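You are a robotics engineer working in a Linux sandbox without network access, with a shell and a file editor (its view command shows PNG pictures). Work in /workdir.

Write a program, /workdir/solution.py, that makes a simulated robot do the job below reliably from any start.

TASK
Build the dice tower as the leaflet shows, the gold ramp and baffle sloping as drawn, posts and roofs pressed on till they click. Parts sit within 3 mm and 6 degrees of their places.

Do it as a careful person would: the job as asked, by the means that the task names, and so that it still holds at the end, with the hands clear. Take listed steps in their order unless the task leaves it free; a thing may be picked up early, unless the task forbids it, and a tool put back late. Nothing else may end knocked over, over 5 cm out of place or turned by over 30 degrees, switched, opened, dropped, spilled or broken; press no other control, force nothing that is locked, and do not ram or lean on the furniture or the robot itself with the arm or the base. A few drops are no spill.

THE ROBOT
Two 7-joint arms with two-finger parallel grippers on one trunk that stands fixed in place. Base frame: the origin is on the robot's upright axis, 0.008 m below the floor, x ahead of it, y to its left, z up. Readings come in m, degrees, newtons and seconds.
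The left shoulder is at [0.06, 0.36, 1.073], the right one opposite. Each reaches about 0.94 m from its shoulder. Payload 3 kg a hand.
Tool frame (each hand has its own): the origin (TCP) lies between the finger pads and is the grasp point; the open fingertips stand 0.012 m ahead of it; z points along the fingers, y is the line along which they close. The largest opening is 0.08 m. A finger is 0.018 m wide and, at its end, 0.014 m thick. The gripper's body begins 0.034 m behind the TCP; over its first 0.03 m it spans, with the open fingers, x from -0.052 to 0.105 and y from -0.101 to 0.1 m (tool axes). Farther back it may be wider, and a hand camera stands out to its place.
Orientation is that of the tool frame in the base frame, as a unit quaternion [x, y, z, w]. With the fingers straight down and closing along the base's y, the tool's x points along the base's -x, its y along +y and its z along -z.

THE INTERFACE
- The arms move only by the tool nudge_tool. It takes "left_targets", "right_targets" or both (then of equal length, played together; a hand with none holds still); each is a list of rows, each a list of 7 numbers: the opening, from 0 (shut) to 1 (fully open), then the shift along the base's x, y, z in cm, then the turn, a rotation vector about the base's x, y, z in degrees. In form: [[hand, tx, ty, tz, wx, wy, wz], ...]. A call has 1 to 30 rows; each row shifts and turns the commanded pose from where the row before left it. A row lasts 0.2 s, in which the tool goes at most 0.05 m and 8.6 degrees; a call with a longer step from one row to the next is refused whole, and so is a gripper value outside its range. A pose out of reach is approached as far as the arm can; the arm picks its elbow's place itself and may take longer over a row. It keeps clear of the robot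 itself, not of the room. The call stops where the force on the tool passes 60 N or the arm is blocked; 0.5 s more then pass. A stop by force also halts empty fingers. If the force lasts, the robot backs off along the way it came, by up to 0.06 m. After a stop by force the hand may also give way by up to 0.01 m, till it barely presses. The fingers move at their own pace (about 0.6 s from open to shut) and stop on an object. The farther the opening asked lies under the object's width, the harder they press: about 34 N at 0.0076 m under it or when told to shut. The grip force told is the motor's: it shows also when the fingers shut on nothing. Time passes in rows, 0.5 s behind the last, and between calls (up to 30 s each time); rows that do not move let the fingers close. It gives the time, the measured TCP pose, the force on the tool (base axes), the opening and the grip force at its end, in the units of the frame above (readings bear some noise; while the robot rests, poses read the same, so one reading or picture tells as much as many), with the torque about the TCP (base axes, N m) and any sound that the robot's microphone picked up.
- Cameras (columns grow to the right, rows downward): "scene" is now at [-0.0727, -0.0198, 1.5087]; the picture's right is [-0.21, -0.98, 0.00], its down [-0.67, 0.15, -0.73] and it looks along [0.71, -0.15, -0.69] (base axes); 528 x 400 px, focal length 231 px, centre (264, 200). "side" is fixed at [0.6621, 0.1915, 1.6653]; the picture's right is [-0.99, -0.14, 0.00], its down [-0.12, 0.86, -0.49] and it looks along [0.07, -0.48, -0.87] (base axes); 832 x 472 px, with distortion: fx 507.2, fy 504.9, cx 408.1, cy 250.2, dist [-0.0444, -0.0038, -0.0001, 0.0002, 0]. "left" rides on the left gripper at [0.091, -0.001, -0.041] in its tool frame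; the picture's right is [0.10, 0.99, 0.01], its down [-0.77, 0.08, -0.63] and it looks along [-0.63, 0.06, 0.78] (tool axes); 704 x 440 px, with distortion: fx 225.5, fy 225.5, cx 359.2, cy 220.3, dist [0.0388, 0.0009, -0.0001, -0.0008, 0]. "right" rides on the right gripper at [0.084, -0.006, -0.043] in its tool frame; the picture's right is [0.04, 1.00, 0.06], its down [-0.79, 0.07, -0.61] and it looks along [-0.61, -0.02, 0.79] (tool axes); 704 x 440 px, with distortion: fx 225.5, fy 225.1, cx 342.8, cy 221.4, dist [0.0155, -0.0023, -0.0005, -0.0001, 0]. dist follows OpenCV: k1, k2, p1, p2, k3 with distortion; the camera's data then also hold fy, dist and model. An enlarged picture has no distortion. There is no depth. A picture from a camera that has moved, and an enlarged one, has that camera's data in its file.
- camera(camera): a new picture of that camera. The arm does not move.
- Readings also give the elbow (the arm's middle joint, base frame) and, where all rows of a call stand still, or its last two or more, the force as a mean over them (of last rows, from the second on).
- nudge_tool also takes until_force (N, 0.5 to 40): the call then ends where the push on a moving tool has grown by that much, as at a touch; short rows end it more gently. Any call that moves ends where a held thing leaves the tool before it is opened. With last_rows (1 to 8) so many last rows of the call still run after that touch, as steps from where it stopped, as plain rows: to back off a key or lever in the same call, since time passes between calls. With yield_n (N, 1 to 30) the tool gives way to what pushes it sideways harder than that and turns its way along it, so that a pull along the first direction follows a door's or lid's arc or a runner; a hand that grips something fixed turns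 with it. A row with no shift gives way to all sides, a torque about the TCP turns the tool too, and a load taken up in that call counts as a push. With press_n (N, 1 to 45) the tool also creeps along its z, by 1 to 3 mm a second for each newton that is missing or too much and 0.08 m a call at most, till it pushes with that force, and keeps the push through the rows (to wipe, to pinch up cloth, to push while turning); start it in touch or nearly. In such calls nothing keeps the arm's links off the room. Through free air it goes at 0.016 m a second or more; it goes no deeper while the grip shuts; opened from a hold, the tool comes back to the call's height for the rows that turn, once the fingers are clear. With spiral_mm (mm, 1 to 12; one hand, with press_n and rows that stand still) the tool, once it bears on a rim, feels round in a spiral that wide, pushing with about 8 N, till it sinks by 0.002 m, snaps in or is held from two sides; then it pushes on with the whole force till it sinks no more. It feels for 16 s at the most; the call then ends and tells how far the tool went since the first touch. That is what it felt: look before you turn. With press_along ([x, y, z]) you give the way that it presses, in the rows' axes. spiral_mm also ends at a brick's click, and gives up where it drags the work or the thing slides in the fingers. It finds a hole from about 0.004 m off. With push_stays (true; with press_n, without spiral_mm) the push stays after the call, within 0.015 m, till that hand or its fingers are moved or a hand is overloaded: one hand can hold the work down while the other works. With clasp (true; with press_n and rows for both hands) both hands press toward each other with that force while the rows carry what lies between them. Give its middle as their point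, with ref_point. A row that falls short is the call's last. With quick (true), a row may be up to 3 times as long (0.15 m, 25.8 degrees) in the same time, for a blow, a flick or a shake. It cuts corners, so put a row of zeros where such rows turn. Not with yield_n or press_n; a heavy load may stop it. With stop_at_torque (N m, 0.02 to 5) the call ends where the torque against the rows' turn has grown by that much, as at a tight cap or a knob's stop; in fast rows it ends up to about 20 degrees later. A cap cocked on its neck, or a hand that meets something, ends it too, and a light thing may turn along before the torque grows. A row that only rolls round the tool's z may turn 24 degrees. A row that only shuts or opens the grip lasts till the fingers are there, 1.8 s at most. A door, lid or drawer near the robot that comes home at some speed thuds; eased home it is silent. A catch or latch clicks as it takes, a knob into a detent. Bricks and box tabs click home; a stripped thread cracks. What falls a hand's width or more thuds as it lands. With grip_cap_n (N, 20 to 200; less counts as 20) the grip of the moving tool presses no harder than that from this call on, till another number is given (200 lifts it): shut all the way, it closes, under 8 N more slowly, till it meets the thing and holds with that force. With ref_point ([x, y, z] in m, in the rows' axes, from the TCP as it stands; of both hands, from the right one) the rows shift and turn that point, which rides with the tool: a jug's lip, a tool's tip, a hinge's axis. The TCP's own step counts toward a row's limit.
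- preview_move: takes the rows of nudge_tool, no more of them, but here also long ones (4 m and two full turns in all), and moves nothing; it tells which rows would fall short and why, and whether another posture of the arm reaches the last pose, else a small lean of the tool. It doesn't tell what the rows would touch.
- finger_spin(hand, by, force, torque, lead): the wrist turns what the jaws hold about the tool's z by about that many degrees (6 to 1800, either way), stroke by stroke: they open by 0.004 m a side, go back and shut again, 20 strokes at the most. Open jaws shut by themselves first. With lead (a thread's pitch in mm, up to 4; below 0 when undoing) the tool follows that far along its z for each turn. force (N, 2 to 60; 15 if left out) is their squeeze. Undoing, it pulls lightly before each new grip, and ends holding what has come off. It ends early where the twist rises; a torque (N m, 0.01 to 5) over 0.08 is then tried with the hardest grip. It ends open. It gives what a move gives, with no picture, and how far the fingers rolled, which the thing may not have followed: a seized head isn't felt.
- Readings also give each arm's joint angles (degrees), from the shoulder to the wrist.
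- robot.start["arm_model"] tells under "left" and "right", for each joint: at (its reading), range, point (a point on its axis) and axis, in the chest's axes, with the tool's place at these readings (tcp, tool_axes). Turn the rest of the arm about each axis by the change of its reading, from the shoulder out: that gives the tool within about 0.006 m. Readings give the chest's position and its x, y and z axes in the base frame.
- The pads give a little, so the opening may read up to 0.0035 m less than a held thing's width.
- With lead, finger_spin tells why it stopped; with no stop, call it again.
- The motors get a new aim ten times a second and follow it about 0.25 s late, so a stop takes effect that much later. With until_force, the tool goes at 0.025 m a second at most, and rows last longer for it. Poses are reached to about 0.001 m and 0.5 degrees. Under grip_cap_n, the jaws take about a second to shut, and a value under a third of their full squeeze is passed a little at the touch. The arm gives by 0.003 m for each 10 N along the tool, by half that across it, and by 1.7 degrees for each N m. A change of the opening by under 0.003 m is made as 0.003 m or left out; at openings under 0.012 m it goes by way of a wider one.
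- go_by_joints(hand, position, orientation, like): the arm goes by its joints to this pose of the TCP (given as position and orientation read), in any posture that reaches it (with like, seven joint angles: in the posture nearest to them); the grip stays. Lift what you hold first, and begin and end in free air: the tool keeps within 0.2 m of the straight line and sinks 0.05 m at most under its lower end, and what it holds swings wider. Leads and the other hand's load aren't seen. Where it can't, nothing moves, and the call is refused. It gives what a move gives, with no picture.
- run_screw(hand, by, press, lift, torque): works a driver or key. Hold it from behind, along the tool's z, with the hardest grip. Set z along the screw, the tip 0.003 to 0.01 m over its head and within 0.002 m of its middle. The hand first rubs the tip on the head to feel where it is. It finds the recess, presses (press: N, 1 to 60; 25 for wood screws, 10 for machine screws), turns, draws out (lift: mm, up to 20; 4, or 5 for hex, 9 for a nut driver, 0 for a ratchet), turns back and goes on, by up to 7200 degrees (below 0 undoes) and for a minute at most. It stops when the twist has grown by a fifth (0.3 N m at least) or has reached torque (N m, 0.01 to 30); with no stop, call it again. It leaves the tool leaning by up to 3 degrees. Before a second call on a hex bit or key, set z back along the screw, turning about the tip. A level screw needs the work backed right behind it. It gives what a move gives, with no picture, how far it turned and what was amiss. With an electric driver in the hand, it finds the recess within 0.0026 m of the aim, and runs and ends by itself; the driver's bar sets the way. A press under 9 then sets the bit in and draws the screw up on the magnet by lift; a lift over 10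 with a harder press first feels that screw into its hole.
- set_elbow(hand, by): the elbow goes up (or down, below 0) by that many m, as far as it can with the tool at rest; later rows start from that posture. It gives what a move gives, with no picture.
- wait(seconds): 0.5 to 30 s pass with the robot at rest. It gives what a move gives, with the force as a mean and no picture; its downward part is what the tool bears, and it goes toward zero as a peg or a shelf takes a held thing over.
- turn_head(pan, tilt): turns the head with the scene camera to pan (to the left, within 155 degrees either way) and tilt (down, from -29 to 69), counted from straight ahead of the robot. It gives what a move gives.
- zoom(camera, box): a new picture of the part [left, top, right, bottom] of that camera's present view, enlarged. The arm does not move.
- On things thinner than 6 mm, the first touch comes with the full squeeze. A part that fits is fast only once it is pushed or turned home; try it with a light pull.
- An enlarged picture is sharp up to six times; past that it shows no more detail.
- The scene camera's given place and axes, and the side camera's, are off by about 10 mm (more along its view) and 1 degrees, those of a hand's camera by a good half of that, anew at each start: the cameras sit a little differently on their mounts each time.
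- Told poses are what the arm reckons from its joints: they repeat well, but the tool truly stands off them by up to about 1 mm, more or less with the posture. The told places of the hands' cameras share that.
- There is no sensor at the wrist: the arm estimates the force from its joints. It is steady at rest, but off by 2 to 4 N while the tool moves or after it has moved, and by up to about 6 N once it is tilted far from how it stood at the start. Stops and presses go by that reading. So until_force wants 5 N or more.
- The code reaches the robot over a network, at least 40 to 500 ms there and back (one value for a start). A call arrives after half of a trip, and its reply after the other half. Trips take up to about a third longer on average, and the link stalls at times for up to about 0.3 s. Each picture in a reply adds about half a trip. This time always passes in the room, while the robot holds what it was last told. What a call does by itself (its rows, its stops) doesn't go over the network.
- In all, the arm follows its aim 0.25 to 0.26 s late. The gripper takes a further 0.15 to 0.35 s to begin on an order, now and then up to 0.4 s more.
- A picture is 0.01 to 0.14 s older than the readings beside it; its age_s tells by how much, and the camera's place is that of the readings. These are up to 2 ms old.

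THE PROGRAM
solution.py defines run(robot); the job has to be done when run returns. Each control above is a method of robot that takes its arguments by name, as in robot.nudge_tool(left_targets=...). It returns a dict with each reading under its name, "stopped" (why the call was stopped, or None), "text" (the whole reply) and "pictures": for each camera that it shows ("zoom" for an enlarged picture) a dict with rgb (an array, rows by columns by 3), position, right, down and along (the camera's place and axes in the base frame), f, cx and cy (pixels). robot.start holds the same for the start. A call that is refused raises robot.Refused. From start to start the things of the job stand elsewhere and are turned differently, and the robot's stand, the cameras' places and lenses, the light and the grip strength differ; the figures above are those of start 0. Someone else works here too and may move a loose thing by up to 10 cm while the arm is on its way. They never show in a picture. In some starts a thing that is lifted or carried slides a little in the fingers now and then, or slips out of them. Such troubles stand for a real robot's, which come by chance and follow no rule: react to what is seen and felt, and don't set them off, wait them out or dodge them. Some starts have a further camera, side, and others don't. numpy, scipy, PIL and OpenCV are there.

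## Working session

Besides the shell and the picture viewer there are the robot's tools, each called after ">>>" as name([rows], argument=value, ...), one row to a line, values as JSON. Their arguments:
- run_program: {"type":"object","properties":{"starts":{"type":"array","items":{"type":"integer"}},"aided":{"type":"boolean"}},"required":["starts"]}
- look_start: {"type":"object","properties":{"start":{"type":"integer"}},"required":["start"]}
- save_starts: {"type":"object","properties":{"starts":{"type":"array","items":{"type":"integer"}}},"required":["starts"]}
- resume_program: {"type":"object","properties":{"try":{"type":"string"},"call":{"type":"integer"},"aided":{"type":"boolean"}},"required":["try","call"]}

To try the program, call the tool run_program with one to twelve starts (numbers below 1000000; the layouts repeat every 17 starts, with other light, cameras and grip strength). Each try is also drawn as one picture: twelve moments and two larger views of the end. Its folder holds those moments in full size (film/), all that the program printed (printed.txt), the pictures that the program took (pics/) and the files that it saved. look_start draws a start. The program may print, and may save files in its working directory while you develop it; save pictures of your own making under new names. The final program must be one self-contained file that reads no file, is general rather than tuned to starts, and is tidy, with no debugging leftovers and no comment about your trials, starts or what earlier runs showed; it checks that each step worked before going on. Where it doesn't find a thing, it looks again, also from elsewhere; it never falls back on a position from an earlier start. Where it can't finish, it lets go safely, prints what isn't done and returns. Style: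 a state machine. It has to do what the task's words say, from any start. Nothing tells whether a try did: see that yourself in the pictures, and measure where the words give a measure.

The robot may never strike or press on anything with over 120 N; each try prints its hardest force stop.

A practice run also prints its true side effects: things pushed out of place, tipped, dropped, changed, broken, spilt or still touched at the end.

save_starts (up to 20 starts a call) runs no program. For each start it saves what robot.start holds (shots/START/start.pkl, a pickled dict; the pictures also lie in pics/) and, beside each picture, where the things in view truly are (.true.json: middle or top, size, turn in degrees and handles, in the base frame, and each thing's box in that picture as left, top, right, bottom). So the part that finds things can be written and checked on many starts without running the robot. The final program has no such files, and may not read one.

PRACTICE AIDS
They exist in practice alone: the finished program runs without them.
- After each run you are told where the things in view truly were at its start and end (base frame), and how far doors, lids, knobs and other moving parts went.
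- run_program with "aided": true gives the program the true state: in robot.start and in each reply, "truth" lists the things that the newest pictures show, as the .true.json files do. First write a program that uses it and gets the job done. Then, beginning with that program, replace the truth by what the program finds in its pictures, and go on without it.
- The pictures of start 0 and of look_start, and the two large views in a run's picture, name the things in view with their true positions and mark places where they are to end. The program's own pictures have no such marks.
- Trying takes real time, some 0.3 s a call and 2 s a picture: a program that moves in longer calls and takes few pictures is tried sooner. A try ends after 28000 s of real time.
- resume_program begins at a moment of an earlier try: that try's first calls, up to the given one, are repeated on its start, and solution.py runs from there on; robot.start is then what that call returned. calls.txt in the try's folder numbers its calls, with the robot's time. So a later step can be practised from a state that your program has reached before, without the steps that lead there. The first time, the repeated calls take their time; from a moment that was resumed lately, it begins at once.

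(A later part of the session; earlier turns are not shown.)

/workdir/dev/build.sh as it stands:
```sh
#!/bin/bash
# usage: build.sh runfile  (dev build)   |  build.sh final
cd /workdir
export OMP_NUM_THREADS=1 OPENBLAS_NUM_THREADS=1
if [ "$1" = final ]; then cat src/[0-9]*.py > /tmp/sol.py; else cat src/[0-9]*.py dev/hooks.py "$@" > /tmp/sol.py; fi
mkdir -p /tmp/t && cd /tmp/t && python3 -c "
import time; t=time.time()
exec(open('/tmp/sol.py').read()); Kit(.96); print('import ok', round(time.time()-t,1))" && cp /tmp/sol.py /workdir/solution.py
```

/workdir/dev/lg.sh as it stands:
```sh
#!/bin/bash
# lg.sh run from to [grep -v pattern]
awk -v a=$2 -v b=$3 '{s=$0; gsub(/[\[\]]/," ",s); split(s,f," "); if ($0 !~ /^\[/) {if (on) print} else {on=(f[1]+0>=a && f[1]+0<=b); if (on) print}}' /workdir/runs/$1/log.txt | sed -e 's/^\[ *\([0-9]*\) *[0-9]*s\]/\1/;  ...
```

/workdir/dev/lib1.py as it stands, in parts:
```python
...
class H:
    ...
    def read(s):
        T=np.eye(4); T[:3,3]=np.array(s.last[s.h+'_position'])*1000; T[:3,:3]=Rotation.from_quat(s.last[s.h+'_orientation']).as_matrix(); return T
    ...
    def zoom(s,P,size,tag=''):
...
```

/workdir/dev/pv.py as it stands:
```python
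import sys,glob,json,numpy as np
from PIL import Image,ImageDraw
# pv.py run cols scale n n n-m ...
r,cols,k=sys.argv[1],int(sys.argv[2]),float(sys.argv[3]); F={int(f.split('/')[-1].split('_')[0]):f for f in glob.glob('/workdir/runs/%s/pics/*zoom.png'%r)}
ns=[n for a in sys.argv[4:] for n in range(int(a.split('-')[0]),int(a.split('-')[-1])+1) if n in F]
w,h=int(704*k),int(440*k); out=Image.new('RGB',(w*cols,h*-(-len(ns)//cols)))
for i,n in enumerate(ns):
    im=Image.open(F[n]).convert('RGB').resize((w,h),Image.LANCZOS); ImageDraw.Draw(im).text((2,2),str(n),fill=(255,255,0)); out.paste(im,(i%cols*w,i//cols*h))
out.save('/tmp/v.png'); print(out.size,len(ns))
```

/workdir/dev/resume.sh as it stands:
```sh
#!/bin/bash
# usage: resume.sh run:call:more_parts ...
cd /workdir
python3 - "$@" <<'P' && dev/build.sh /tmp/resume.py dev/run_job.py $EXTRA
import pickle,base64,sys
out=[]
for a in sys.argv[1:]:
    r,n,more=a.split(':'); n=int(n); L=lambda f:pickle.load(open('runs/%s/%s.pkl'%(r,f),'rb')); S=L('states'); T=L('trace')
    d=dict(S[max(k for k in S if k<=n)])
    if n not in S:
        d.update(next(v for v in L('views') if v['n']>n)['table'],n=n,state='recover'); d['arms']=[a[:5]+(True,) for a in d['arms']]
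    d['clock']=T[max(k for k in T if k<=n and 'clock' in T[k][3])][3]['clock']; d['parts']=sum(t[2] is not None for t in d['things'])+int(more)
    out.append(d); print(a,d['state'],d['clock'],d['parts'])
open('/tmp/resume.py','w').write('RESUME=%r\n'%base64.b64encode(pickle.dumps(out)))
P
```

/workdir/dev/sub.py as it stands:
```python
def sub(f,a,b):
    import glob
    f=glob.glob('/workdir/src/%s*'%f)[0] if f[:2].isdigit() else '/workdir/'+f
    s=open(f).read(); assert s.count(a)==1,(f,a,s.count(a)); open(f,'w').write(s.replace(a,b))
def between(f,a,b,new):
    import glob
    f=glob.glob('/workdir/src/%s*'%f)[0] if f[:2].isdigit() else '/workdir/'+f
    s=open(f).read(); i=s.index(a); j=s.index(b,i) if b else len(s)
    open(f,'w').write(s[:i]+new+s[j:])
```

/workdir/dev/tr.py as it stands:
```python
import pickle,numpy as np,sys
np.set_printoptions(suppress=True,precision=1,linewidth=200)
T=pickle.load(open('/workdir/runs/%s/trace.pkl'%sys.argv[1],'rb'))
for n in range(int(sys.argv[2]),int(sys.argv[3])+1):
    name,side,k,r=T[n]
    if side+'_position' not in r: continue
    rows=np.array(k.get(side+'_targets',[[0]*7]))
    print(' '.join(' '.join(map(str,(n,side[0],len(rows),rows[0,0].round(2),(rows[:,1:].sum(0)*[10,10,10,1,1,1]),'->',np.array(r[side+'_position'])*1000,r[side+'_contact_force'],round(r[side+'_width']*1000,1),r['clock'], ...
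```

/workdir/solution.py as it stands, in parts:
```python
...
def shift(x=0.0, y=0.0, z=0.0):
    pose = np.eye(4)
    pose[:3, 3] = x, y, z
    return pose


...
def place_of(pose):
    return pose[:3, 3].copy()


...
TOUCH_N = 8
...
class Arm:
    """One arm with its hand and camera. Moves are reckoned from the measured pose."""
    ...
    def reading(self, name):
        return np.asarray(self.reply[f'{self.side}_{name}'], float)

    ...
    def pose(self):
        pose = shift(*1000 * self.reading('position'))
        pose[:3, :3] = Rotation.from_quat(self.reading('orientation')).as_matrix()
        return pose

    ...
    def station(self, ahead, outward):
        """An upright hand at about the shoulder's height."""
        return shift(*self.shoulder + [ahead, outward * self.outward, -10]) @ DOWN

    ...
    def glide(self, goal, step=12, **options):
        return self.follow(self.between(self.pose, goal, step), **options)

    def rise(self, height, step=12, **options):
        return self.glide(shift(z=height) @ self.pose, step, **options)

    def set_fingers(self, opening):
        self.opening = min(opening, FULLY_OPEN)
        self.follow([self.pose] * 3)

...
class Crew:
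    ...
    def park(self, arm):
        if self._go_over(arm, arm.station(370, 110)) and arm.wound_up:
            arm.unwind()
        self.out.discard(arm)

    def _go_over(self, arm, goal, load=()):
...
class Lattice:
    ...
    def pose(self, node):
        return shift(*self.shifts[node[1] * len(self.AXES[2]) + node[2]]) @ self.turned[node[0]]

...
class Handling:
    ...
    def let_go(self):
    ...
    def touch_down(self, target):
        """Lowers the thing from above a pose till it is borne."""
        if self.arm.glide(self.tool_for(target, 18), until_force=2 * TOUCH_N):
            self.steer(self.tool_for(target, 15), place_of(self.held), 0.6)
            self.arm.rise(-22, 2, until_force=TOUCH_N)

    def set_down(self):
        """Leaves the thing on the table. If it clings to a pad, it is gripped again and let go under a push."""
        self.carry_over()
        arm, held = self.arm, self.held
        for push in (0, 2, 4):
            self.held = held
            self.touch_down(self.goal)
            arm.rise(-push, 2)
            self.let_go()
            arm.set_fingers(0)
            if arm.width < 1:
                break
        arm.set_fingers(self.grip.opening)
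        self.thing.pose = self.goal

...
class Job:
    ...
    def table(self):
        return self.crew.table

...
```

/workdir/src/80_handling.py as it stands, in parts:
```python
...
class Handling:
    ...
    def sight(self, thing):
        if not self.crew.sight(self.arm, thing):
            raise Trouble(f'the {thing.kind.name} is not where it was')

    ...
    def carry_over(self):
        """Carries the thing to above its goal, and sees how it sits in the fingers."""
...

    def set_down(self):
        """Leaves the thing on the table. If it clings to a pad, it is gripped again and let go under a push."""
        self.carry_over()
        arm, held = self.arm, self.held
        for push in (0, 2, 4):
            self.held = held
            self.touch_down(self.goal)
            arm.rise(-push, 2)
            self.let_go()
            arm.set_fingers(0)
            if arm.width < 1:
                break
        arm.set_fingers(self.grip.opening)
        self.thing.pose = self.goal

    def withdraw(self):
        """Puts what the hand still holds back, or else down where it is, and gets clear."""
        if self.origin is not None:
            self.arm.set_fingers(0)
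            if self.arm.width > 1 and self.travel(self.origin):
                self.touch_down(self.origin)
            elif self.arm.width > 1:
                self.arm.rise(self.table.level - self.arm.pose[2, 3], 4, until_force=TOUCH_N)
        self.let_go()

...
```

>>> resume_program(try="032_start2012", call=88)

```text
start 2012: the program ran to its end; ended at 284 s after 25 calls; force stops 0; side effects: keep roof0 is still touched; picture: runs/034_start2012/film.png
truly, at the start (base frame, m): tower courtyard middle [0.728, -0.226, 0.761], turned -96.0 degrees; dice ramp middle [0.844, 0.102, 0.762], turned -86.0 degrees; gate wall middle [0.816, 0.019, 0.775], turned -96.0 degrees; window wall middle [0.73, 0.028, 0.775], turned -96.0 degrees; plain wall middle [0.771, -0.449, 0.775], turned 84.0 degrees; window wall middle [0.728, -0.444, 0.775], turned -96.0 degrees; plain wall middle [0.684, -0.44, 0.775], turned -96.0 degrees; window wall middle [0.86, 0.015, 0.775], turned 84.0 degrees; plain wall middle [0.814, -0.453, 0.775], turned 84.0 degrees; window wall middle [0.773, 0.023, 0.775], turned 84.0 degrees; dice baffle middle [0.73, 0.2, 0.761], turned -107.0 degrees; battlement crown middle [0.799, -0.568, 0.756], turned -115.0 degrees; grooved post middle [0.72, -0.072, 0.814], turned -96.0 degrees; grooved post middle [0.763, -0.076, 0.814], turned -96.0 degrees; grooved post middle [0.807, -0.08, 0.814], turned -96.0 degrees; grooved post middle [0.85, -0.085, 0.814], turned -96.0 degrees
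truly, at the end (base frame, m): tower courtyard middle [0.728, -0.226, 0.761], turned -96.0 degrees; dice ramp middle [0.844, 0.102, 0.762], turned -86.0 degrees; gate wall middle [0.816, 0.019, 0.775], turned -96.0 degrees; window wall middle [0.73, 0.028, 0.775], turned -96.0 degrees; plain wall middle [0.771, -0.449, 0.775], turned 84.0 degrees; window wall middle [0.728, -0.444, 0.775], turned -96.0 degrees; plain wall middle [0.684, -0.44, 0.775], turned -96.0 degrees; window wall middle [0.86, 0.015, 0.775], turned 84.0 degrees; plain wall middle [0.814, -0.453, 0.775], turned 84.0 degrees; window wall middle [0.773, 0.023, 0.775], turned 84.0 degrees; dice baffle middle [0.73, 0.2, 0.761], turned -107.0 degrees; battlement crown middle [0.799, -0.568, 0.756], turned -115.0 degrees; grooved post middle [0.72, -0.072, 0.814], turned -96.0 degrees; grooved post middle [0.763, -0.076, 0.814], turned -96.0 degrees; grooved post middle [0.807, -0.08, 0.814], turned -96.0 degrees; grooved post middle [0.85, -0.085, 0.814], turned -96.0 degrees
width 23.0
[ 564.  -322.9  763. ]
[ 564.1 -322.9  763. ] [-1.7  0.1  5.6]
width 23.0
[ 563.3 -322.5  762.8]
[ 563.5 -322.4  762.8] [-2.4 -0.9 11.3]
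width 23.0
[ 563.7 -322.8  762.7]
[ 563.9 -322.8  762.7] [-3.8 -1.  15.7]
```

```bash
cd /workdir && python3 dev/pv.py 034_start2012 2 0.9 0-200
```

```text
(1266, 792) 4
```

View /tmp/v.png

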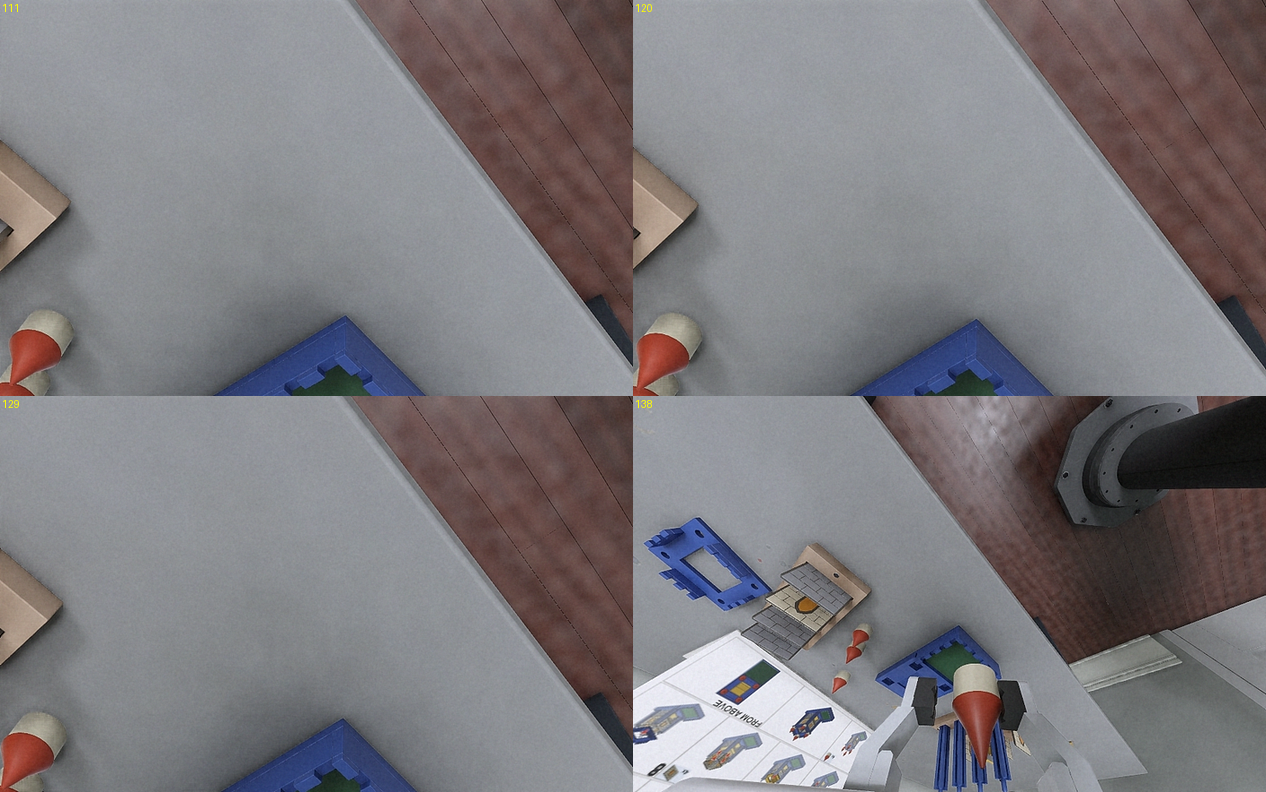

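```bash
cd /workdir && cat > /tmp/x_cling.py <<'E'
def run(robot):
    import types
    pic = dict(position=[0,0,0], right=[1,0,0], along=[0,0,1], rgb=np.zeros((440,704,3)), f=200, cx=352, cy=220)
    r = types.SimpleNamespace(start={**robot.start, 'pictures': {'right': pic}, 'arm_model': {'right': {'point': [[0.06,-0.36,0]]}}, 'chest position': [0,0,1.073]}, nudge_tool=robot.nudge_tool)
    arm = Arm(r, 'right'); arm.opening = 33
    def st(s): print(s, place_of(arm.pose), arm.reading('contact_force')); robot.zoom(camera='right', box=[250,250,510,412])
    arm.rise(777 - arm.pose[2,3], until_force=16); arm.rise(-22, 2, until_force=8); st('down')
    arm.rise(-4, 2); st('pushed')
    arm.glide(arm.pose @ shift(x=8), 2); st('wiped')
    arm.rise(12, 4); arm.rise(60); st('up')
E
cat src/[0-9]*.py /tmp/x_cling.py > solution.py
```

```text
(no output)
```

>>> resume_program(try="032_start2012", call=88)

```text
start 2012: the program ran to its end; ended at 244 s after 10 calls; force stops 0; side effects: none; picture: runs/035_start2012/film.png
truly, at the start (base frame, m): tower courtyard middle [0.728, -0.226, 0.761], turned -96.0 degrees; dice ramp middle [0.844, 0.102, 0.762], turned -86.0 degrees; gate wall middle [0.816, 0.019, 0.775], turned -96.0 degrees; window wall middle [0.73, 0.028, 0.775], turned -96.0 degrees; plain wall middle [0.771, -0.449, 0.775], turned 84.0 degrees; window wall middle [0.728, -0.444, 0.775], turned -96.0 degrees; plain wall middle [0.684, -0.44, 0.775], turned -96.0 degrees; window wall middle [0.86, 0.015, 0.775], turned 84.0 degrees; plain wall middle [0.814, -0.453, 0.775], turned 84.0 degrees; window wall middle [0.773, 0.023, 0.775], turned 84.0 degrees; dice baffle middle [0.73, 0.2, 0.761], turned -107.0 degrees;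 battlement crown middle [0.799, -0.568, 0.756], turned -115.0 degrees; grooved post middle [0.72, -0.072, 0.814], turned -96.0 degrees; grooved post middle [0.763, -0.076, 0.814], turned -96.0 degrees; grooved post middle [0.807, -0.08, 0.814], turned -96.0 degrees; grooved post middle [0.85, -0.085, 0.814], turned -96.0 degrees
truly, at the end (base frame, m): tower courtyard middle [0.728, -0.226, 0.761], turned -96.0 degrees; dice ramp middle [0.844, 0.102, 0.762], turned -86.0 degrees; gate wall middle [0.816, 0.019, 0.775], turned -96.0 degrees; window wall middle [0.73, 0.028, 0.775], turned -96.0 degrees; plain wall middle [0.771, -0.449, 0.775], turned 84.0 degrees; window wall middle [0.728, -0.444, 0.775], turned -96.0 degrees; plain wall middle [0.684, -0.44, 0.775], turned -96.0 degrees; window wall middle [0.86, 0.015, 0.775], turned 84.0 degrees; plain wall middle [0.814, -0.453, 0.775], turned 84.0 degrees; window wall middle [0.773, 0.023, 0.775], turned 84.0 degrees; dice baffle middle [0.73, 0.2, 0.761], turned -107.0 degrees; battlement crown middle [0.799, -0.568, 0.756], turned -115.0 degrees; grooved post middle [0.72, -0.072, 0.814], turned -96.0 degrees; grooved post middle [0.763, -0.076, 0.814], turned -96.0 degrees; grooved post middle [0.807, -0.08, 0.814], turned -96.0 degrees; grooved post middle [0.85, -0.085, 0.814], turned -96.0 degrees
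down [ 563.7 -323.   758.7] [0.3 0.3 0.4]
pushed [ 563.8 -323.1  758.6] [-2.9 -0.1 10. ]
wiped [ 560.9 -324.6  758.8] [8.3 7.4 8. ]
up [ 557.7 -328.   826.2] [ 0.7 -0.1 -2.4]
```

```bash
cd /workdir && python3 dev/pv.py 035_start2012 4 0.5 0-200
```

```text
(1408, 220) 4
```

View /tmp/v.png

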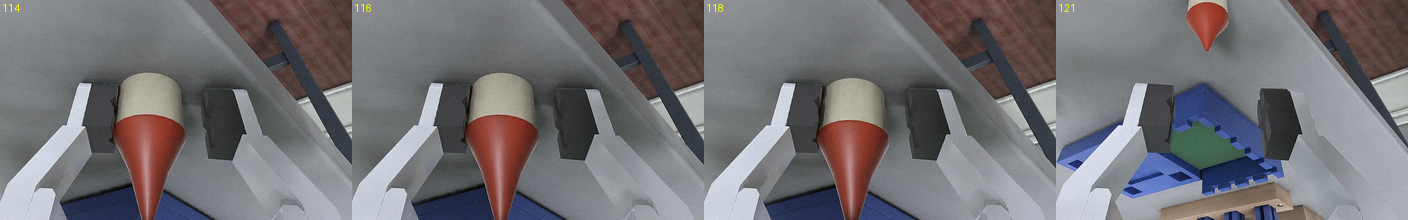

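```bash
cd /workdir && cat > /tmp/a.py <<'E'
exec(open('/workdir/dev/sub.py').read())
sub('80','''If it clings to a pad, it is gripped again and let go under a push."""''','''If it clings to a pad, it is brought back and stripped off."""''')
sub('80','''        for push in (0, 2, 4):
            self.held = held
            self.touch_down(self.goal)
            arm.rise(-push, 2)
            self.let_go()
''','''        for stroke in (0, 6, 10):
            self.held = held
            self.touch_down(self.goal)
            if stroke:
                arm.set_fingers(self.grip.opening)
                arm.rise(-stroke, 2, until_force=TOUCH_N)
            self.let_go()
''')
E
python3 /tmp/a.py; cat > /tmp/x_cling.py <<'E'
def run(robot):
    import types
    pic = dict(position=[0,0,0], right=[1,0,0], along=[0,0,1], rgb=np.zeros((440,704,3)), f=200, cx=352, cy=220)
    r = types.SimpleNamespace(start={**robot.start, 'pictures': {'right': pic}, 'arm_model': {'right': {'point': [[0.06,-0.36,0]]}}, 'chest position': [0,0,1.073]}, nudge_tool=robot.nudge_tool)
    arm = Arm(r, 'right'); arm.opening = 33
    for stroke in (6, 10, 10):
        arm.set_fingers(0); print('width', arm.width)
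        if arm.width < 1: break
        arm.rise(777 - arm.pose[2,3], until_force=16); arm.rise(-22, 2, until_force=8)
        arm.set_fingers(33.4); arm.rise(-stroke, 2, until_force=8); print(place_of(arm.pose))
        arm.set_fingers(42); arm.rise(12, 4); arm.rise(140)
E
cat src/[0-9]*.py /tmp/x_cling.py > solution.py
```

```text
(no output)
```

>>> resume_program(try="032_start2012", call=88)

```text
start 2012: the program ran to its end; ended at 287 s after 24 calls; force stops 0; side effects: none; picture: runs/036_start2012/film.png
truly, at the start (base frame, m): tower courtyard middle [0.728, -0.226, 0.761], turned -96.0 degrees; dice ramp middle [0.844, 0.102, 0.762], turned -86.0 degrees; gate wall middle [0.816, 0.019, 0.775], turned -96.0 degrees; window wall middle [0.73, 0.028, 0.775], turned -96.0 degrees; plain wall middle [0.771, -0.449, 0.775], turned 84.0 degrees; window wall middle [0.728, -0.444, 0.775], turned -96.0 degrees; plain wall middle [0.684, -0.44, 0.775], turned -96.0 degrees; window wall middle [0.86, 0.015, 0.775], turned 84.0 degrees; plain wall middle [0.814, -0.453, 0.775], turned 84.0 degrees; window wall middle [0.773, 0.023, 0.775], turned 84.0 degrees; dice baffle middle [0.73, 0.2, 0.761], turned -107.0 degrees; battlement crown middle [0.799, -0.568, 0.756], turned -115.0 degrees; grooved post middle [0.72, -0.072, 0.814], turned -96.0 degrees; grooved post middle [0.763, -0.076, 0.814], turned -96.0 degrees; grooved post middle [0.807, -0.08, 0.814], turned -96.0 degrees; grooved post middle [0.85, -0.085, 0.814], turned -96.0 degrees
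truly, at the end (base frame, m): tower courtyard middle [0.728, -0.226, 0.761], turned -96.0 degrees; dice ramp middle [0.844, 0.102, 0.762], turned -86.0 degrees; gate wall middle [0.816, 0.019, 0.775], turned -96.0 degrees; window wall middle [0.73, 0.028, 0.775], turned -96.0 degrees; plain wall middle [0.771, -0.449, 0.775], turned 84.0 degrees; window wall middle [0.728, -0.444, 0.775], turned -96.0 degrees; plain wall middle [0.684, -0.44, 0.775], turned -96.0 degrees; window wall middle [0.86, 0.015, 0.775], turned 84.0 degrees; plain wall middle [0.814, -0.453, 0.775], turned 84.0 degrees; window wall middle [0.773, 0.023, 0.775], turned 84.0 degrees; dice baffle middle [0.73, 0.2, 0.761], turned -107.0 degrees; battlement crown middle [0.799, -0.568, 0.756], turned -115.0 degrees; grooved post middle [0.72, -0.072, 0.814], turned -96.0 degrees; grooved post middle [0.763, -0.076, 0.814], turned -96.0 degrees; grooved post middle [0.807, -0.08, 0.814], turned -96.0 degrees; grooved post middle [0.85, -0.085, 0.814], turned -96.0 degrees
width 23.0
[ 563.8 -322.7  762.7]
width 23.0
[ 564.2 -323.2  762.8]
width 23.0
[ 564.1 -322.7  762.5]
```

```bash
cd /workdir && sed -i 's/arm.rise(-stroke, 2, until_force=8)/arm.rise(-14, 2, until_force=24)/' /tmp/x_cling.py && echo "    robot.zoom(camera='right', box=[200,100,500,287])" >> /tmp/x_cling.py && cat src/[0-9]*.py /tmp/x_cling.py > solution.py
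```

```text
(no output)
```

>>> resume_program(try="032_start2012", call=88)

```text
start 2012: the program ran to its end; ended at 250 s after 10 calls; force stops 1, the hardest at 89 N; side effects: none; picture: runs/037_start2012/film.png
truly, at the start (base frame, m): tower courtyard middle [0.728, -0.226, 0.761], turned -96.0 degrees; dice ramp middle [0.844, 0.102, 0.762], turned -86.0 degrees; gate wall middle [0.816, 0.019, 0.775], turned -96.0 degrees; window wall middle [0.73, 0.028, 0.775], turned -96.0 degrees; plain wall middle [0.771, -0.449, 0.775], turned 84.0 degrees; window wall middle [0.728, -0.444, 0.775], turned -96.0 degrees; plain wall middle [0.684, -0.44, 0.775], turned -96.0 degrees; window wall middle [0.86, 0.015, 0.775], turned 84.0 degrees; plain wall middle [0.814, -0.453, 0.775], turned 84.0 degrees; window wall middle [0.773, 0.023, 0.775], turned 84.0 degrees; dice baffle middle [0.73, 0.2, 0.761], turned -107.0 degrees; battlement crown middle [0.799, -0.568, 0.756], turned -115.0 degrees; grooved post middle [0.72, -0.072, 0.814], turned -96.0 degrees; grooved post middle [0.763, -0.076, 0.814], turned -96.0 degrees; grooved post middle [0.807, -0.08, 0.814], turned -96.0 degrees; grooved post middle [0.85, -0.085, 0.814], turned -96.0 degrees
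truly, at the end (base frame, m): tower courtyard middle [0.728, -0.226, 0.761], turned -96.0 degrees; dice ramp middle [0.844, 0.102, 0.762], turned -86.0 degrees; gate wall middle [0.816, 0.019, 0.775], turned -96.0 degrees; window wall middle [0.73, 0.028, 0.775], turned -96.0 degrees; plain wall middle [0.771, -0.449, 0.775], turned 84.0 degrees; window wall middle [0.728, -0.444, 0.775], turned -96.0 degrees; plain wall middle [0.684, -0.44, 0.775], turned -96.0 degrees; window wall middle [0.86, 0.015, 0.775], turned 84.0 degrees; plain wall middle [0.814, -0.453, 0.775], turned 84.0 degrees; window wall middle [0.773, 0.023, 0.775], turned 84.0 degrees; dice baffle middle [0.73, 0.2, 0.761], turned -107.0 degrees; battlement crown middle [0.799, -0.568, 0.756], turned -115.0 degrees; grooved post middle [0.72, -0.072, 0.814], turned -96.0 degrees; grooved post middle [0.763, -0.076, 0.814], turned -96.0 degrees; grooved post middle [0.807, -0.08, 0.814], turned -96.0 degrees; grooved post middle [0.85, -0.085, 0.814], turned -96.0 degrees
width 23.0
[ 563.6 -322.5  758.8]
width 0.0
```

```bash
cd /workdir && python3 - <<'E'
s=open('/tmp/x_cling.py').read(); s=s[:s.index('    for stroke')]+'''    arm.rise(754 - arm.pose[2,3], 3, until_force=8); print(place_of(arm.pose)); arm.rise(-4, 2); arm.rise(12, 4); arm.rise(140)
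    arm.set_fingers(0); print('width', arm.width)
'''
open('/tmp/x_cling.py','w').write(s)
exec(open('/workdir/dev/sub.py').read())
f='/workdir/src/80_handling.py'; s=open(f).read()
a=s.index('    def set_down(self):'); b=s.index('    def withdraw(self):')
s=s[:a]+'''    def set_down(self):
        """Leaves the thing on the table. If it doesn't show there it may cling to a pad, and is stripped off."""
        arm, thing = self.arm, self.thing
        self.carry_over()
        self.touch_down(self.goal)
        borne = arm.pose
        self.let_go()
        thing.pose = self.goal
        if thing.stands and not (self.grip.rough or self.crew.sight(arm, thing)):
            arm.glide(shift(z=-8) @ borne, 3, until_force=TOUCH_N)
            arm.rise(-4, 2)
            self.let_go()

'''+s[b:]
open(f,'w').write(s)
E
cat src/[0-9]*.py /tmp/x_cling.py > solution.py; grep -n "def stands" -A3 src/50_table.py
```

```text
26:    def stands(self):
27-        return tilt_of(self.pose) < 5
28-
29-    @property
```

>>> resume_program(try="032_start2012", call=88)

```text
start 2012: the program ran to its end; ended at 247 s after 6 calls; force stops 0; side effects: none; picture: runs/038_start2012/film.png
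truly, at the start (base frame, m): tower courtyard middle [0.728, -0.226, 0.761], turned -96.0 degrees; dice ramp middle [0.844, 0.102, 0.762], turned -86.0 degrees; gate wall middle [0.816, 0.019, 0.775], turned -96.0 degrees; window wall middle [0.73, 0.028, 0.775], turned -96.0 degrees; plain wall middle [0.771, -0.449, 0.775], turned 84.0 degrees; window wall middle [0.728, -0.444, 0.775], turned -96.0 degrees; plain wall middle [0.684, -0.44, 0.775], turned -96.0 degrees; window wall middle [0.86, 0.015, 0.775], turned 84.0 degrees; plain wall middle [0.814, -0.453, 0.775], turned 84.0 degrees; window wall middle [0.773, 0.023, 0.775], turned 84.0 degrees; dice baffle middle [0.73, 0.2, 0.761], turned -107.0 degrees; battlement crown middle [0.799, -0.568, 0.756], turned -115.0 degrees; grooved post middle [0.72, -0.072, 0.814], turned -96.0 degrees; grooved post middle [0.763, -0.076, 0.814], turned -96.0 degrees; grooved post middle [0.807, -0.08, 0.814], turned -96.0 degrees; grooved post middle [0.85, -0.085, 0.814], turned -96.0 degrees
truly, at the end (base frame, m): tower courtyard middle [0.728, -0.226, 0.761], turned -96.0 degrees; dice ramp middle [0.844, 0.102, 0.762], turned -86.0 degrees; gate wall middle [0.816, 0.019, 0.775], turned -96.0 degrees; window wall middle [0.73, 0.028, 0.775], turned -96.0 degrees; plain wall middle [0.771, -0.449, 0.775], turned 84.0 degrees; window wall middle [0.728, -0.444, 0.775], turned -96.0 degrees; plain wall middle [0.684, -0.44, 0.775], turned -96.0 degrees; window wall middle [0.86, 0.015, 0.775], turned 84.0 degrees; plain wall middle [0.814, -0.453, 0.775], turned 84.0 degrees; window wall middle [0.773, 0.023, 0.775], turned 84.0 degrees; dice baffle middle [0.73, 0.2, 0.761], turned -107.0 degrees; battlement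 crown middle [0.799, -0.568, 0.756], turned -115.0 degrees; grooved post middle [0.72, -0.072, 0.814], turned -96.0 degrees; grooved post middle [0.763, -0.076, 0.814], turned -96.0 degrees; grooved post middle [0.807, -0.08, 0.814], turned -96.0 degrees; grooved post middle [0.85, -0.085, 0.814], turned -96.0 degrees
[ 563.8 -323.   758.7]
width 0.0
```

```bash
cd /workdir && dev/resume.sh 032_start2012:421:2
```

```text
032_start2012:421:2 plan 1499.1 4
import ok 3.0
```

>>> resume_program(try="032_start2012", call=421, aided=true)

```text
start 2012: the program ran to its end; ended at 1837 s after 112 calls; force stops 0; side effects: none; picture: runs/039_start2012/film.png
truly, at the start (base frame, m): tower courtyard middle [0.728, -0.226, 0.761], turned -96.0 degrees; dice ramp middle [0.844, 0.102, 0.762], turned -86.0 degrees; gate wall middle [0.816, 0.019, 0.775], turned -96.0 degrees; window wall middle [0.73, 0.028, 0.775], turned -96.0 degrees; plain wall middle [0.771, -0.449, 0.775], turned 84.0 degrees; window wall middle [0.728, -0.444, 0.775], turned -96.0 degrees; plain wall middle [0.684, -0.44, 0.775], turned -96.0 degrees; window wall middle [0.86, 0.015, 0.775], turned 84.0 degrees; plain wall middle [0.814, -0.453, 0.775], turned 84.0 degrees; window wall middle [0.773, 0.023, 0.775], turned 84.0 degrees; dice baffle middle [0.73, 0.2, 0.761], turned -107.0 degrees; battlement crown middle [0.799, -0.568, 0.756], turned -115.0 degrees; grooved post middle [0.72, -0.072, 0.814], turned -96.0 degrees; grooved post middle [0.763, -0.076, 0.814], turned -96.0 degrees; grooved post middle [0.807, -0.08, 0.814], turned -96.0 degrees; grooved post middle [0.85, -0.085, 0.814], turned -96.0 degrees
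truly, at the end (base frame, m): tower courtyard middle [0.625, -0.062, 0.761], turned 174.0 degrees; dice ramp middle [0.62, -0.106, 0.774], turned 174.0 degrees; gate wall middle [0.816, 0.019, 0.775], turned -96.0 degrees; window wall middle [0.73, 0.028, 0.775], turned -96.0 degrees; plain wall middle [0.771, -0.449, 0.775], turned 84.0 degrees; window wall middle [0.728, -0.444, 0.775], turned -96.0 degrees; plain wall middle [0.684, -0.44, 0.775], turned -96.0 degrees; window wall middle [0.86, 0.015, 0.775], turned 84.0 degrees; plain wall middle [0.814, -0.453, 0.775], turned 84.0 degrees; window wall middle [0.773, 0.023, 0.775], turned 84.0 degrees; dice baffle middle [0.73, 0.2, 0.761], turned -107.0 degrees; battlement crown middle [0.799, -0.568, 0.756], turned -115.0 degrees; grooved post middle [0.662, -0.073, 0.816], turned -6.0 degrees; grooved post middle [0.587, -0.065, 0.816], turned -6.0 degrees; grooved post middle [0.579, -0.14, 0.816], turned 174.0 degrees; grooved post middle [0.85, -0.085, 0.814], turned -96.0 degrees
troubles 1 parts 4 calls 533 secs 1155
```

```bash
cd /workdir; dev/lg.sh 039_start2012 0 2000 'free at' | head -40; python3 dev/tr.py 039_start2012 422 428 j; grep -c go_by runs/039_start2012/calls.txt
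```

```text
421 TAKE post by right width 18 lean +0 cost 0.0 [-38. -38. -10.]
424 sight post [0.28 0.42 0.12 -0.03] 0.86 [0.89] T [1.3 -0.5 -0.5] yaw 0.5 tilt 0/0.0
425 ! right hand out of reach, approached as far as the arm can: row 1 (row 1: joint 1 at its end (1 is at the shoulder); short by 0.008 m and 1.0 degrees)
425 SHORT [0.52 -1.64 14.71]
426 sight post [0.55 0.01 0.28 -0.] 0.9 [0.9] T [0.7 -0.4 -0.3] yaw 0.5 tilt 0/0.0
429 grasped width 17.9/18.0 [0.03 0. -0.04 0. 0.25 0.] [0.2 0.3 0.5]
431 ! right hand out of reach, approached as far as the arm can: row 2 (row 2: joint 1 at its end (1 is at the shoulder); short by 0.016 m and 0.0 degrees)
431 SHORT [178.08 -10.61 -96.75]
431 carry_over TROUBLE the arm does not get through with the post shares [0.9 0.66 0.65]
431 TROUBLE the arm does not get through with the post
431 RECOVER 
433 ! right hand out of reach, approached as far as the arm can: row 1 (row 1: joint 1 at its end (1 is at the shoulder); short by 0.008 m and 0.0 degrees)
433 SHORT [0.5 -3. -79.68]
434 ! row 18
441 sight courtyard [-0.69 -0.25 -0.16 -0.29] 0.82 [0.82] T [-0.1 -0. -0.8] yaw -0.1 tilt 0/0.0
442 sight courtyard [0.14 -0.02 -0.35 0.07] 0.88 [0.88] T [-0.2 -0.2 -1.1] yaw -0.1 tilt 0/0.0
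454 likeliest [(np.float64(0.88), [763.0, -76.0, 813.0], 0)]
454 likeliest [(np.float64(0.88), [763.0, -76.0, 813.0], 0)]
467 likeliest [(np.float64(0.93), [763.0, -76.0, 813.0], 0)]
467 SEEK post [764. -79. 825.] [763.2 -75.8 748.9] yaw -96.2 tilt 0.1 T [0.2 0.1 -0.8] yaw -0.2 tilt 0/0.1
470 sight crown [-0.21 0.39 -0.12 -0.04] 0.87 [0.87] T [-0.6 0.5 -2.6] yaw 0.2 tilt 0/0.0
472 sight roof [-0.62 -0.08 0.03 -0.01] 0.94 [0.93] 
474 sight roof [-0.49 -0.12 0.04 0.05] 0.92 [0.93] 
476 sight roof [-0.7 -0.04 0.02 0.67] 0.88 [0.88] 
478 sight roof [0.32 -0.44 0.97 0.03] 0.9 [0.91] 
481 sight baffle [-0.09 -0.1 0.16 0.01] 0.87 [0.87] T [-1.3 -0.6 -1.6] yaw 0.1 tilt 0/0.0
481 CHOOSE_SITE 
481 TAKE post by right width 18 lean +0 cost 0.0 [-38. -38. -10.]
484 sight post [0.39 0.41 0.16 0.57] 0.92 [0.92] T [0.6 -0.3 -0.7] yaw 0.4 tilt 0/0.1
486 sight post [-0.03 -0.23 0.27 0.14] 0.89 [0.89] T [0.4 -0.3 -0.4] yaw 0.5 tilt 0/0.1
490 grasped width 17.9/18.0 [-0.16 0. 0.2 -0. 0.16 -0.] [0.2 0.5 -1.]
493 in hand [-0.4 -0.44 -0.02 0.01 0.17 0.] [0.92, 0.92, 0.92] w 17.9 T [-0.2 0.4 -0.2] yaw -0.3 tilt 0/0.1
494 sight courtyard [0.34 0.42 0.08 0.04] 0.83 [0.84] T [0.1 -0.5 -1.1] yaw -0.0 tilt 0/0.0
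497 aim: hand [-0.4 -0.49 0.08 0.07 0.06 0.] tower [0.2 0.71 1.26 -0.06 0. -0.08] [0.9, 0.9, 0.9] T [0.2 -0.2 0.1] yaw 0.1 tilt 0/0.3
499 steered 2 [-0.05 -0.25 -0.12] [-0.17 -0.07 0.26]
500 ! row 8
500 {'uf': 8} STOP at [0.29 -0.43 1.45 -0.17 -0.09 0.26] F [0.2 0.1 0.2] w 17.9 
501 ! heard: snap | row 6
501 {'uf': 18} STOP at [0.54 0.1 0.36 -0.17 -0.09 0.26] F [-0.6 0.5 1.3] w 17.9 CLICK
504 CHOOSE_SITE 
422 r 17 0.34 [-231.1 -396.5 146.7 0. -0. -84.2] -> [ 430.1 -469.6 1062.9] [0.1, 1.2, -1.2] 26.9 1506.5 [54.5, -60.4, -58.6, 143.9, -48.3, 82.3, 23.9]
423 r 17 0.34 [ 334.5 393.5 -146.4 -0.2 0. -5.6] -> [764.8 -78.1 916.5] [1.7, 0.2, -1.2] 26.9 1511.3 [163.6, -82.9, -92.8, 63.9, -82.5, 90.5, 53.2]
425 r 2 0.34 [ -0.5 1.6 -14.7 -0.1 0.1 0.5] -> [764.8 -78.1 916.5] [1.8, 0.2, -1.2] 26.9 1512.9 [163.6, -82.9, -92.8, 63.9, -82.5, 90.5, 53.2]
427 r 6 0.34 [ -1.1 1.7 -22.4 -0.1 0.1 0.4] -> [763.9 -75.9 894.7] [1.5, -0.2, -0.7] 26.9 1515.5 [163.5, -84.3, -94.0, 64.5, -83.2, 88.8, 53.1]
428 r 14 0.34 [ -0.2 -0.5 -40.6 -0.1 0.1 -0.1] -> [764. -76.7 853.4] [0.1, -1.4, -1.1] 26.9 1519.0 [163.3, -88.8, -93.5, 64.7, -87.4, 87.2, 53.3]
1
```

```bash
cd /workdir && python3 - <<'E'
exec(open('/workdir/dev/sub.py').read())
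sub('60','''        if self._go_over(arm, arm.station(370, 110)) and arm.wound_up:
''','''        if self._go_over(arm, arm.station(370, 110)):
''')
E
python3 dev/tr.py 039_start2012 437 441 j; dev/build.sh final; rm -rf /tmp/src_040; cp -r src /tmp/src_040; cp solution.py /tmp/final_040.py; head -40 solution.py; grep -nE "print\(|open\(|pickle|truth|#" solution.py; python3 -m pyflakes solution.py 2>/dev/null; awk 'length>125' solution.py | wc -l
```

```text
437 r 4 0.34 [ 0. 0. 39. 0. -0. 0.] -> [764.1 -79. 916.4] [-0.1, -2.2, -2.7] 26.9 1534.6 [163.7, -83.0, -92.5, 63.7, -82.7, 91.2, 53.2]
438 r 17 1.0 [-334.1 -391.2 146.6 0.2 -0.2 6. ] -> [ 430.6 -470.6 1063.2] [-0.8, 0.1, -1.9] 80.0 1539.6 [67.8, -81.3, -60.6, 141.7, -61.2, 100.2, 34.4]
439 r 1 0 [0 0 0 0 0 0] -> [ 430.7 -470.8 1063.3] [0.1, 1.2, 0.5] 80.0 1542.6 [-6.2, -28.6, -9.9, 148.1, -5.2, 59.8, -12.5]
440 r 15 1.0 [169.5 398.1 -4. -0.2 0.4 27.5] -> [ 600.6 -72.6 1058.9] [0.7, -0.2, -0.5] 80.0 1546.3 [15.8, 11.9, 13.1, 105.2, -2.9, 63.3, 2.3]
import ok 2.9
import contextlib
import copy
import functools
import itertools
from dataclasses import dataclass, replace

import cv2
import numpy as np
from scipy import ndimage
from scipy.spatial import ConvexHull
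from scipy.spatial.transform import Rotation

# Lengths are in millimetres and angles in degrees. A pose is a 4 x 4 matrix.


# ---------------------------------------------------------------- geometry

UP = np.array([0.0, 0.0, 1.0])


def shift(x=0.0, y=0.0, z=0.0):
    pose = np.eye(4)
    pose[:3, 3] = x, y, z
    return pose


def turn(x=0.0, y=0.0, z=0.0):
    """The pose that turns by this rotation vector."""
    pose = np.eye(4)
    pose[:3, :3] = cv2.Rodrigues(np.radians([float(x), float(y), float(z)]))[0]
    return pose


def moved(values):
    """The pose of three shifts and a rotation vector."""
    return shift(*values[:3]) @ turn(*values[3:6])


def about(point, change):
    """The change made about this point rather than the origin."""
13:# Lengths are in millimetres and angles in degrees. A pose is a 4 x 4 matrix.
16:# ---------------------------------------------------------------- geometry
214:# ----------------------------------------------------------------- the kit
410:# ------------------------------------------------------------------ vision
413:# For each colour: its hue, how far the hue may be off, and its least saturation.
676:# ------------------------------------------------- searching in three dimensions
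790:# ---------------------------------------------------------------- the arms
989:# --------------------------------------------------------------- the table
1027:    def footprint(self):
1140:# ----------------------------------------------------------- finding things
1619:# ---------------------------------------------------------------- planning
2054:# ---------------------------------------------------------------- handling
2317:# ------------------------------------------------------- the state machine
2449:        print(f'The tower is not finished: {reason}. Not fitted: {", ".join(left)}.')
2
```

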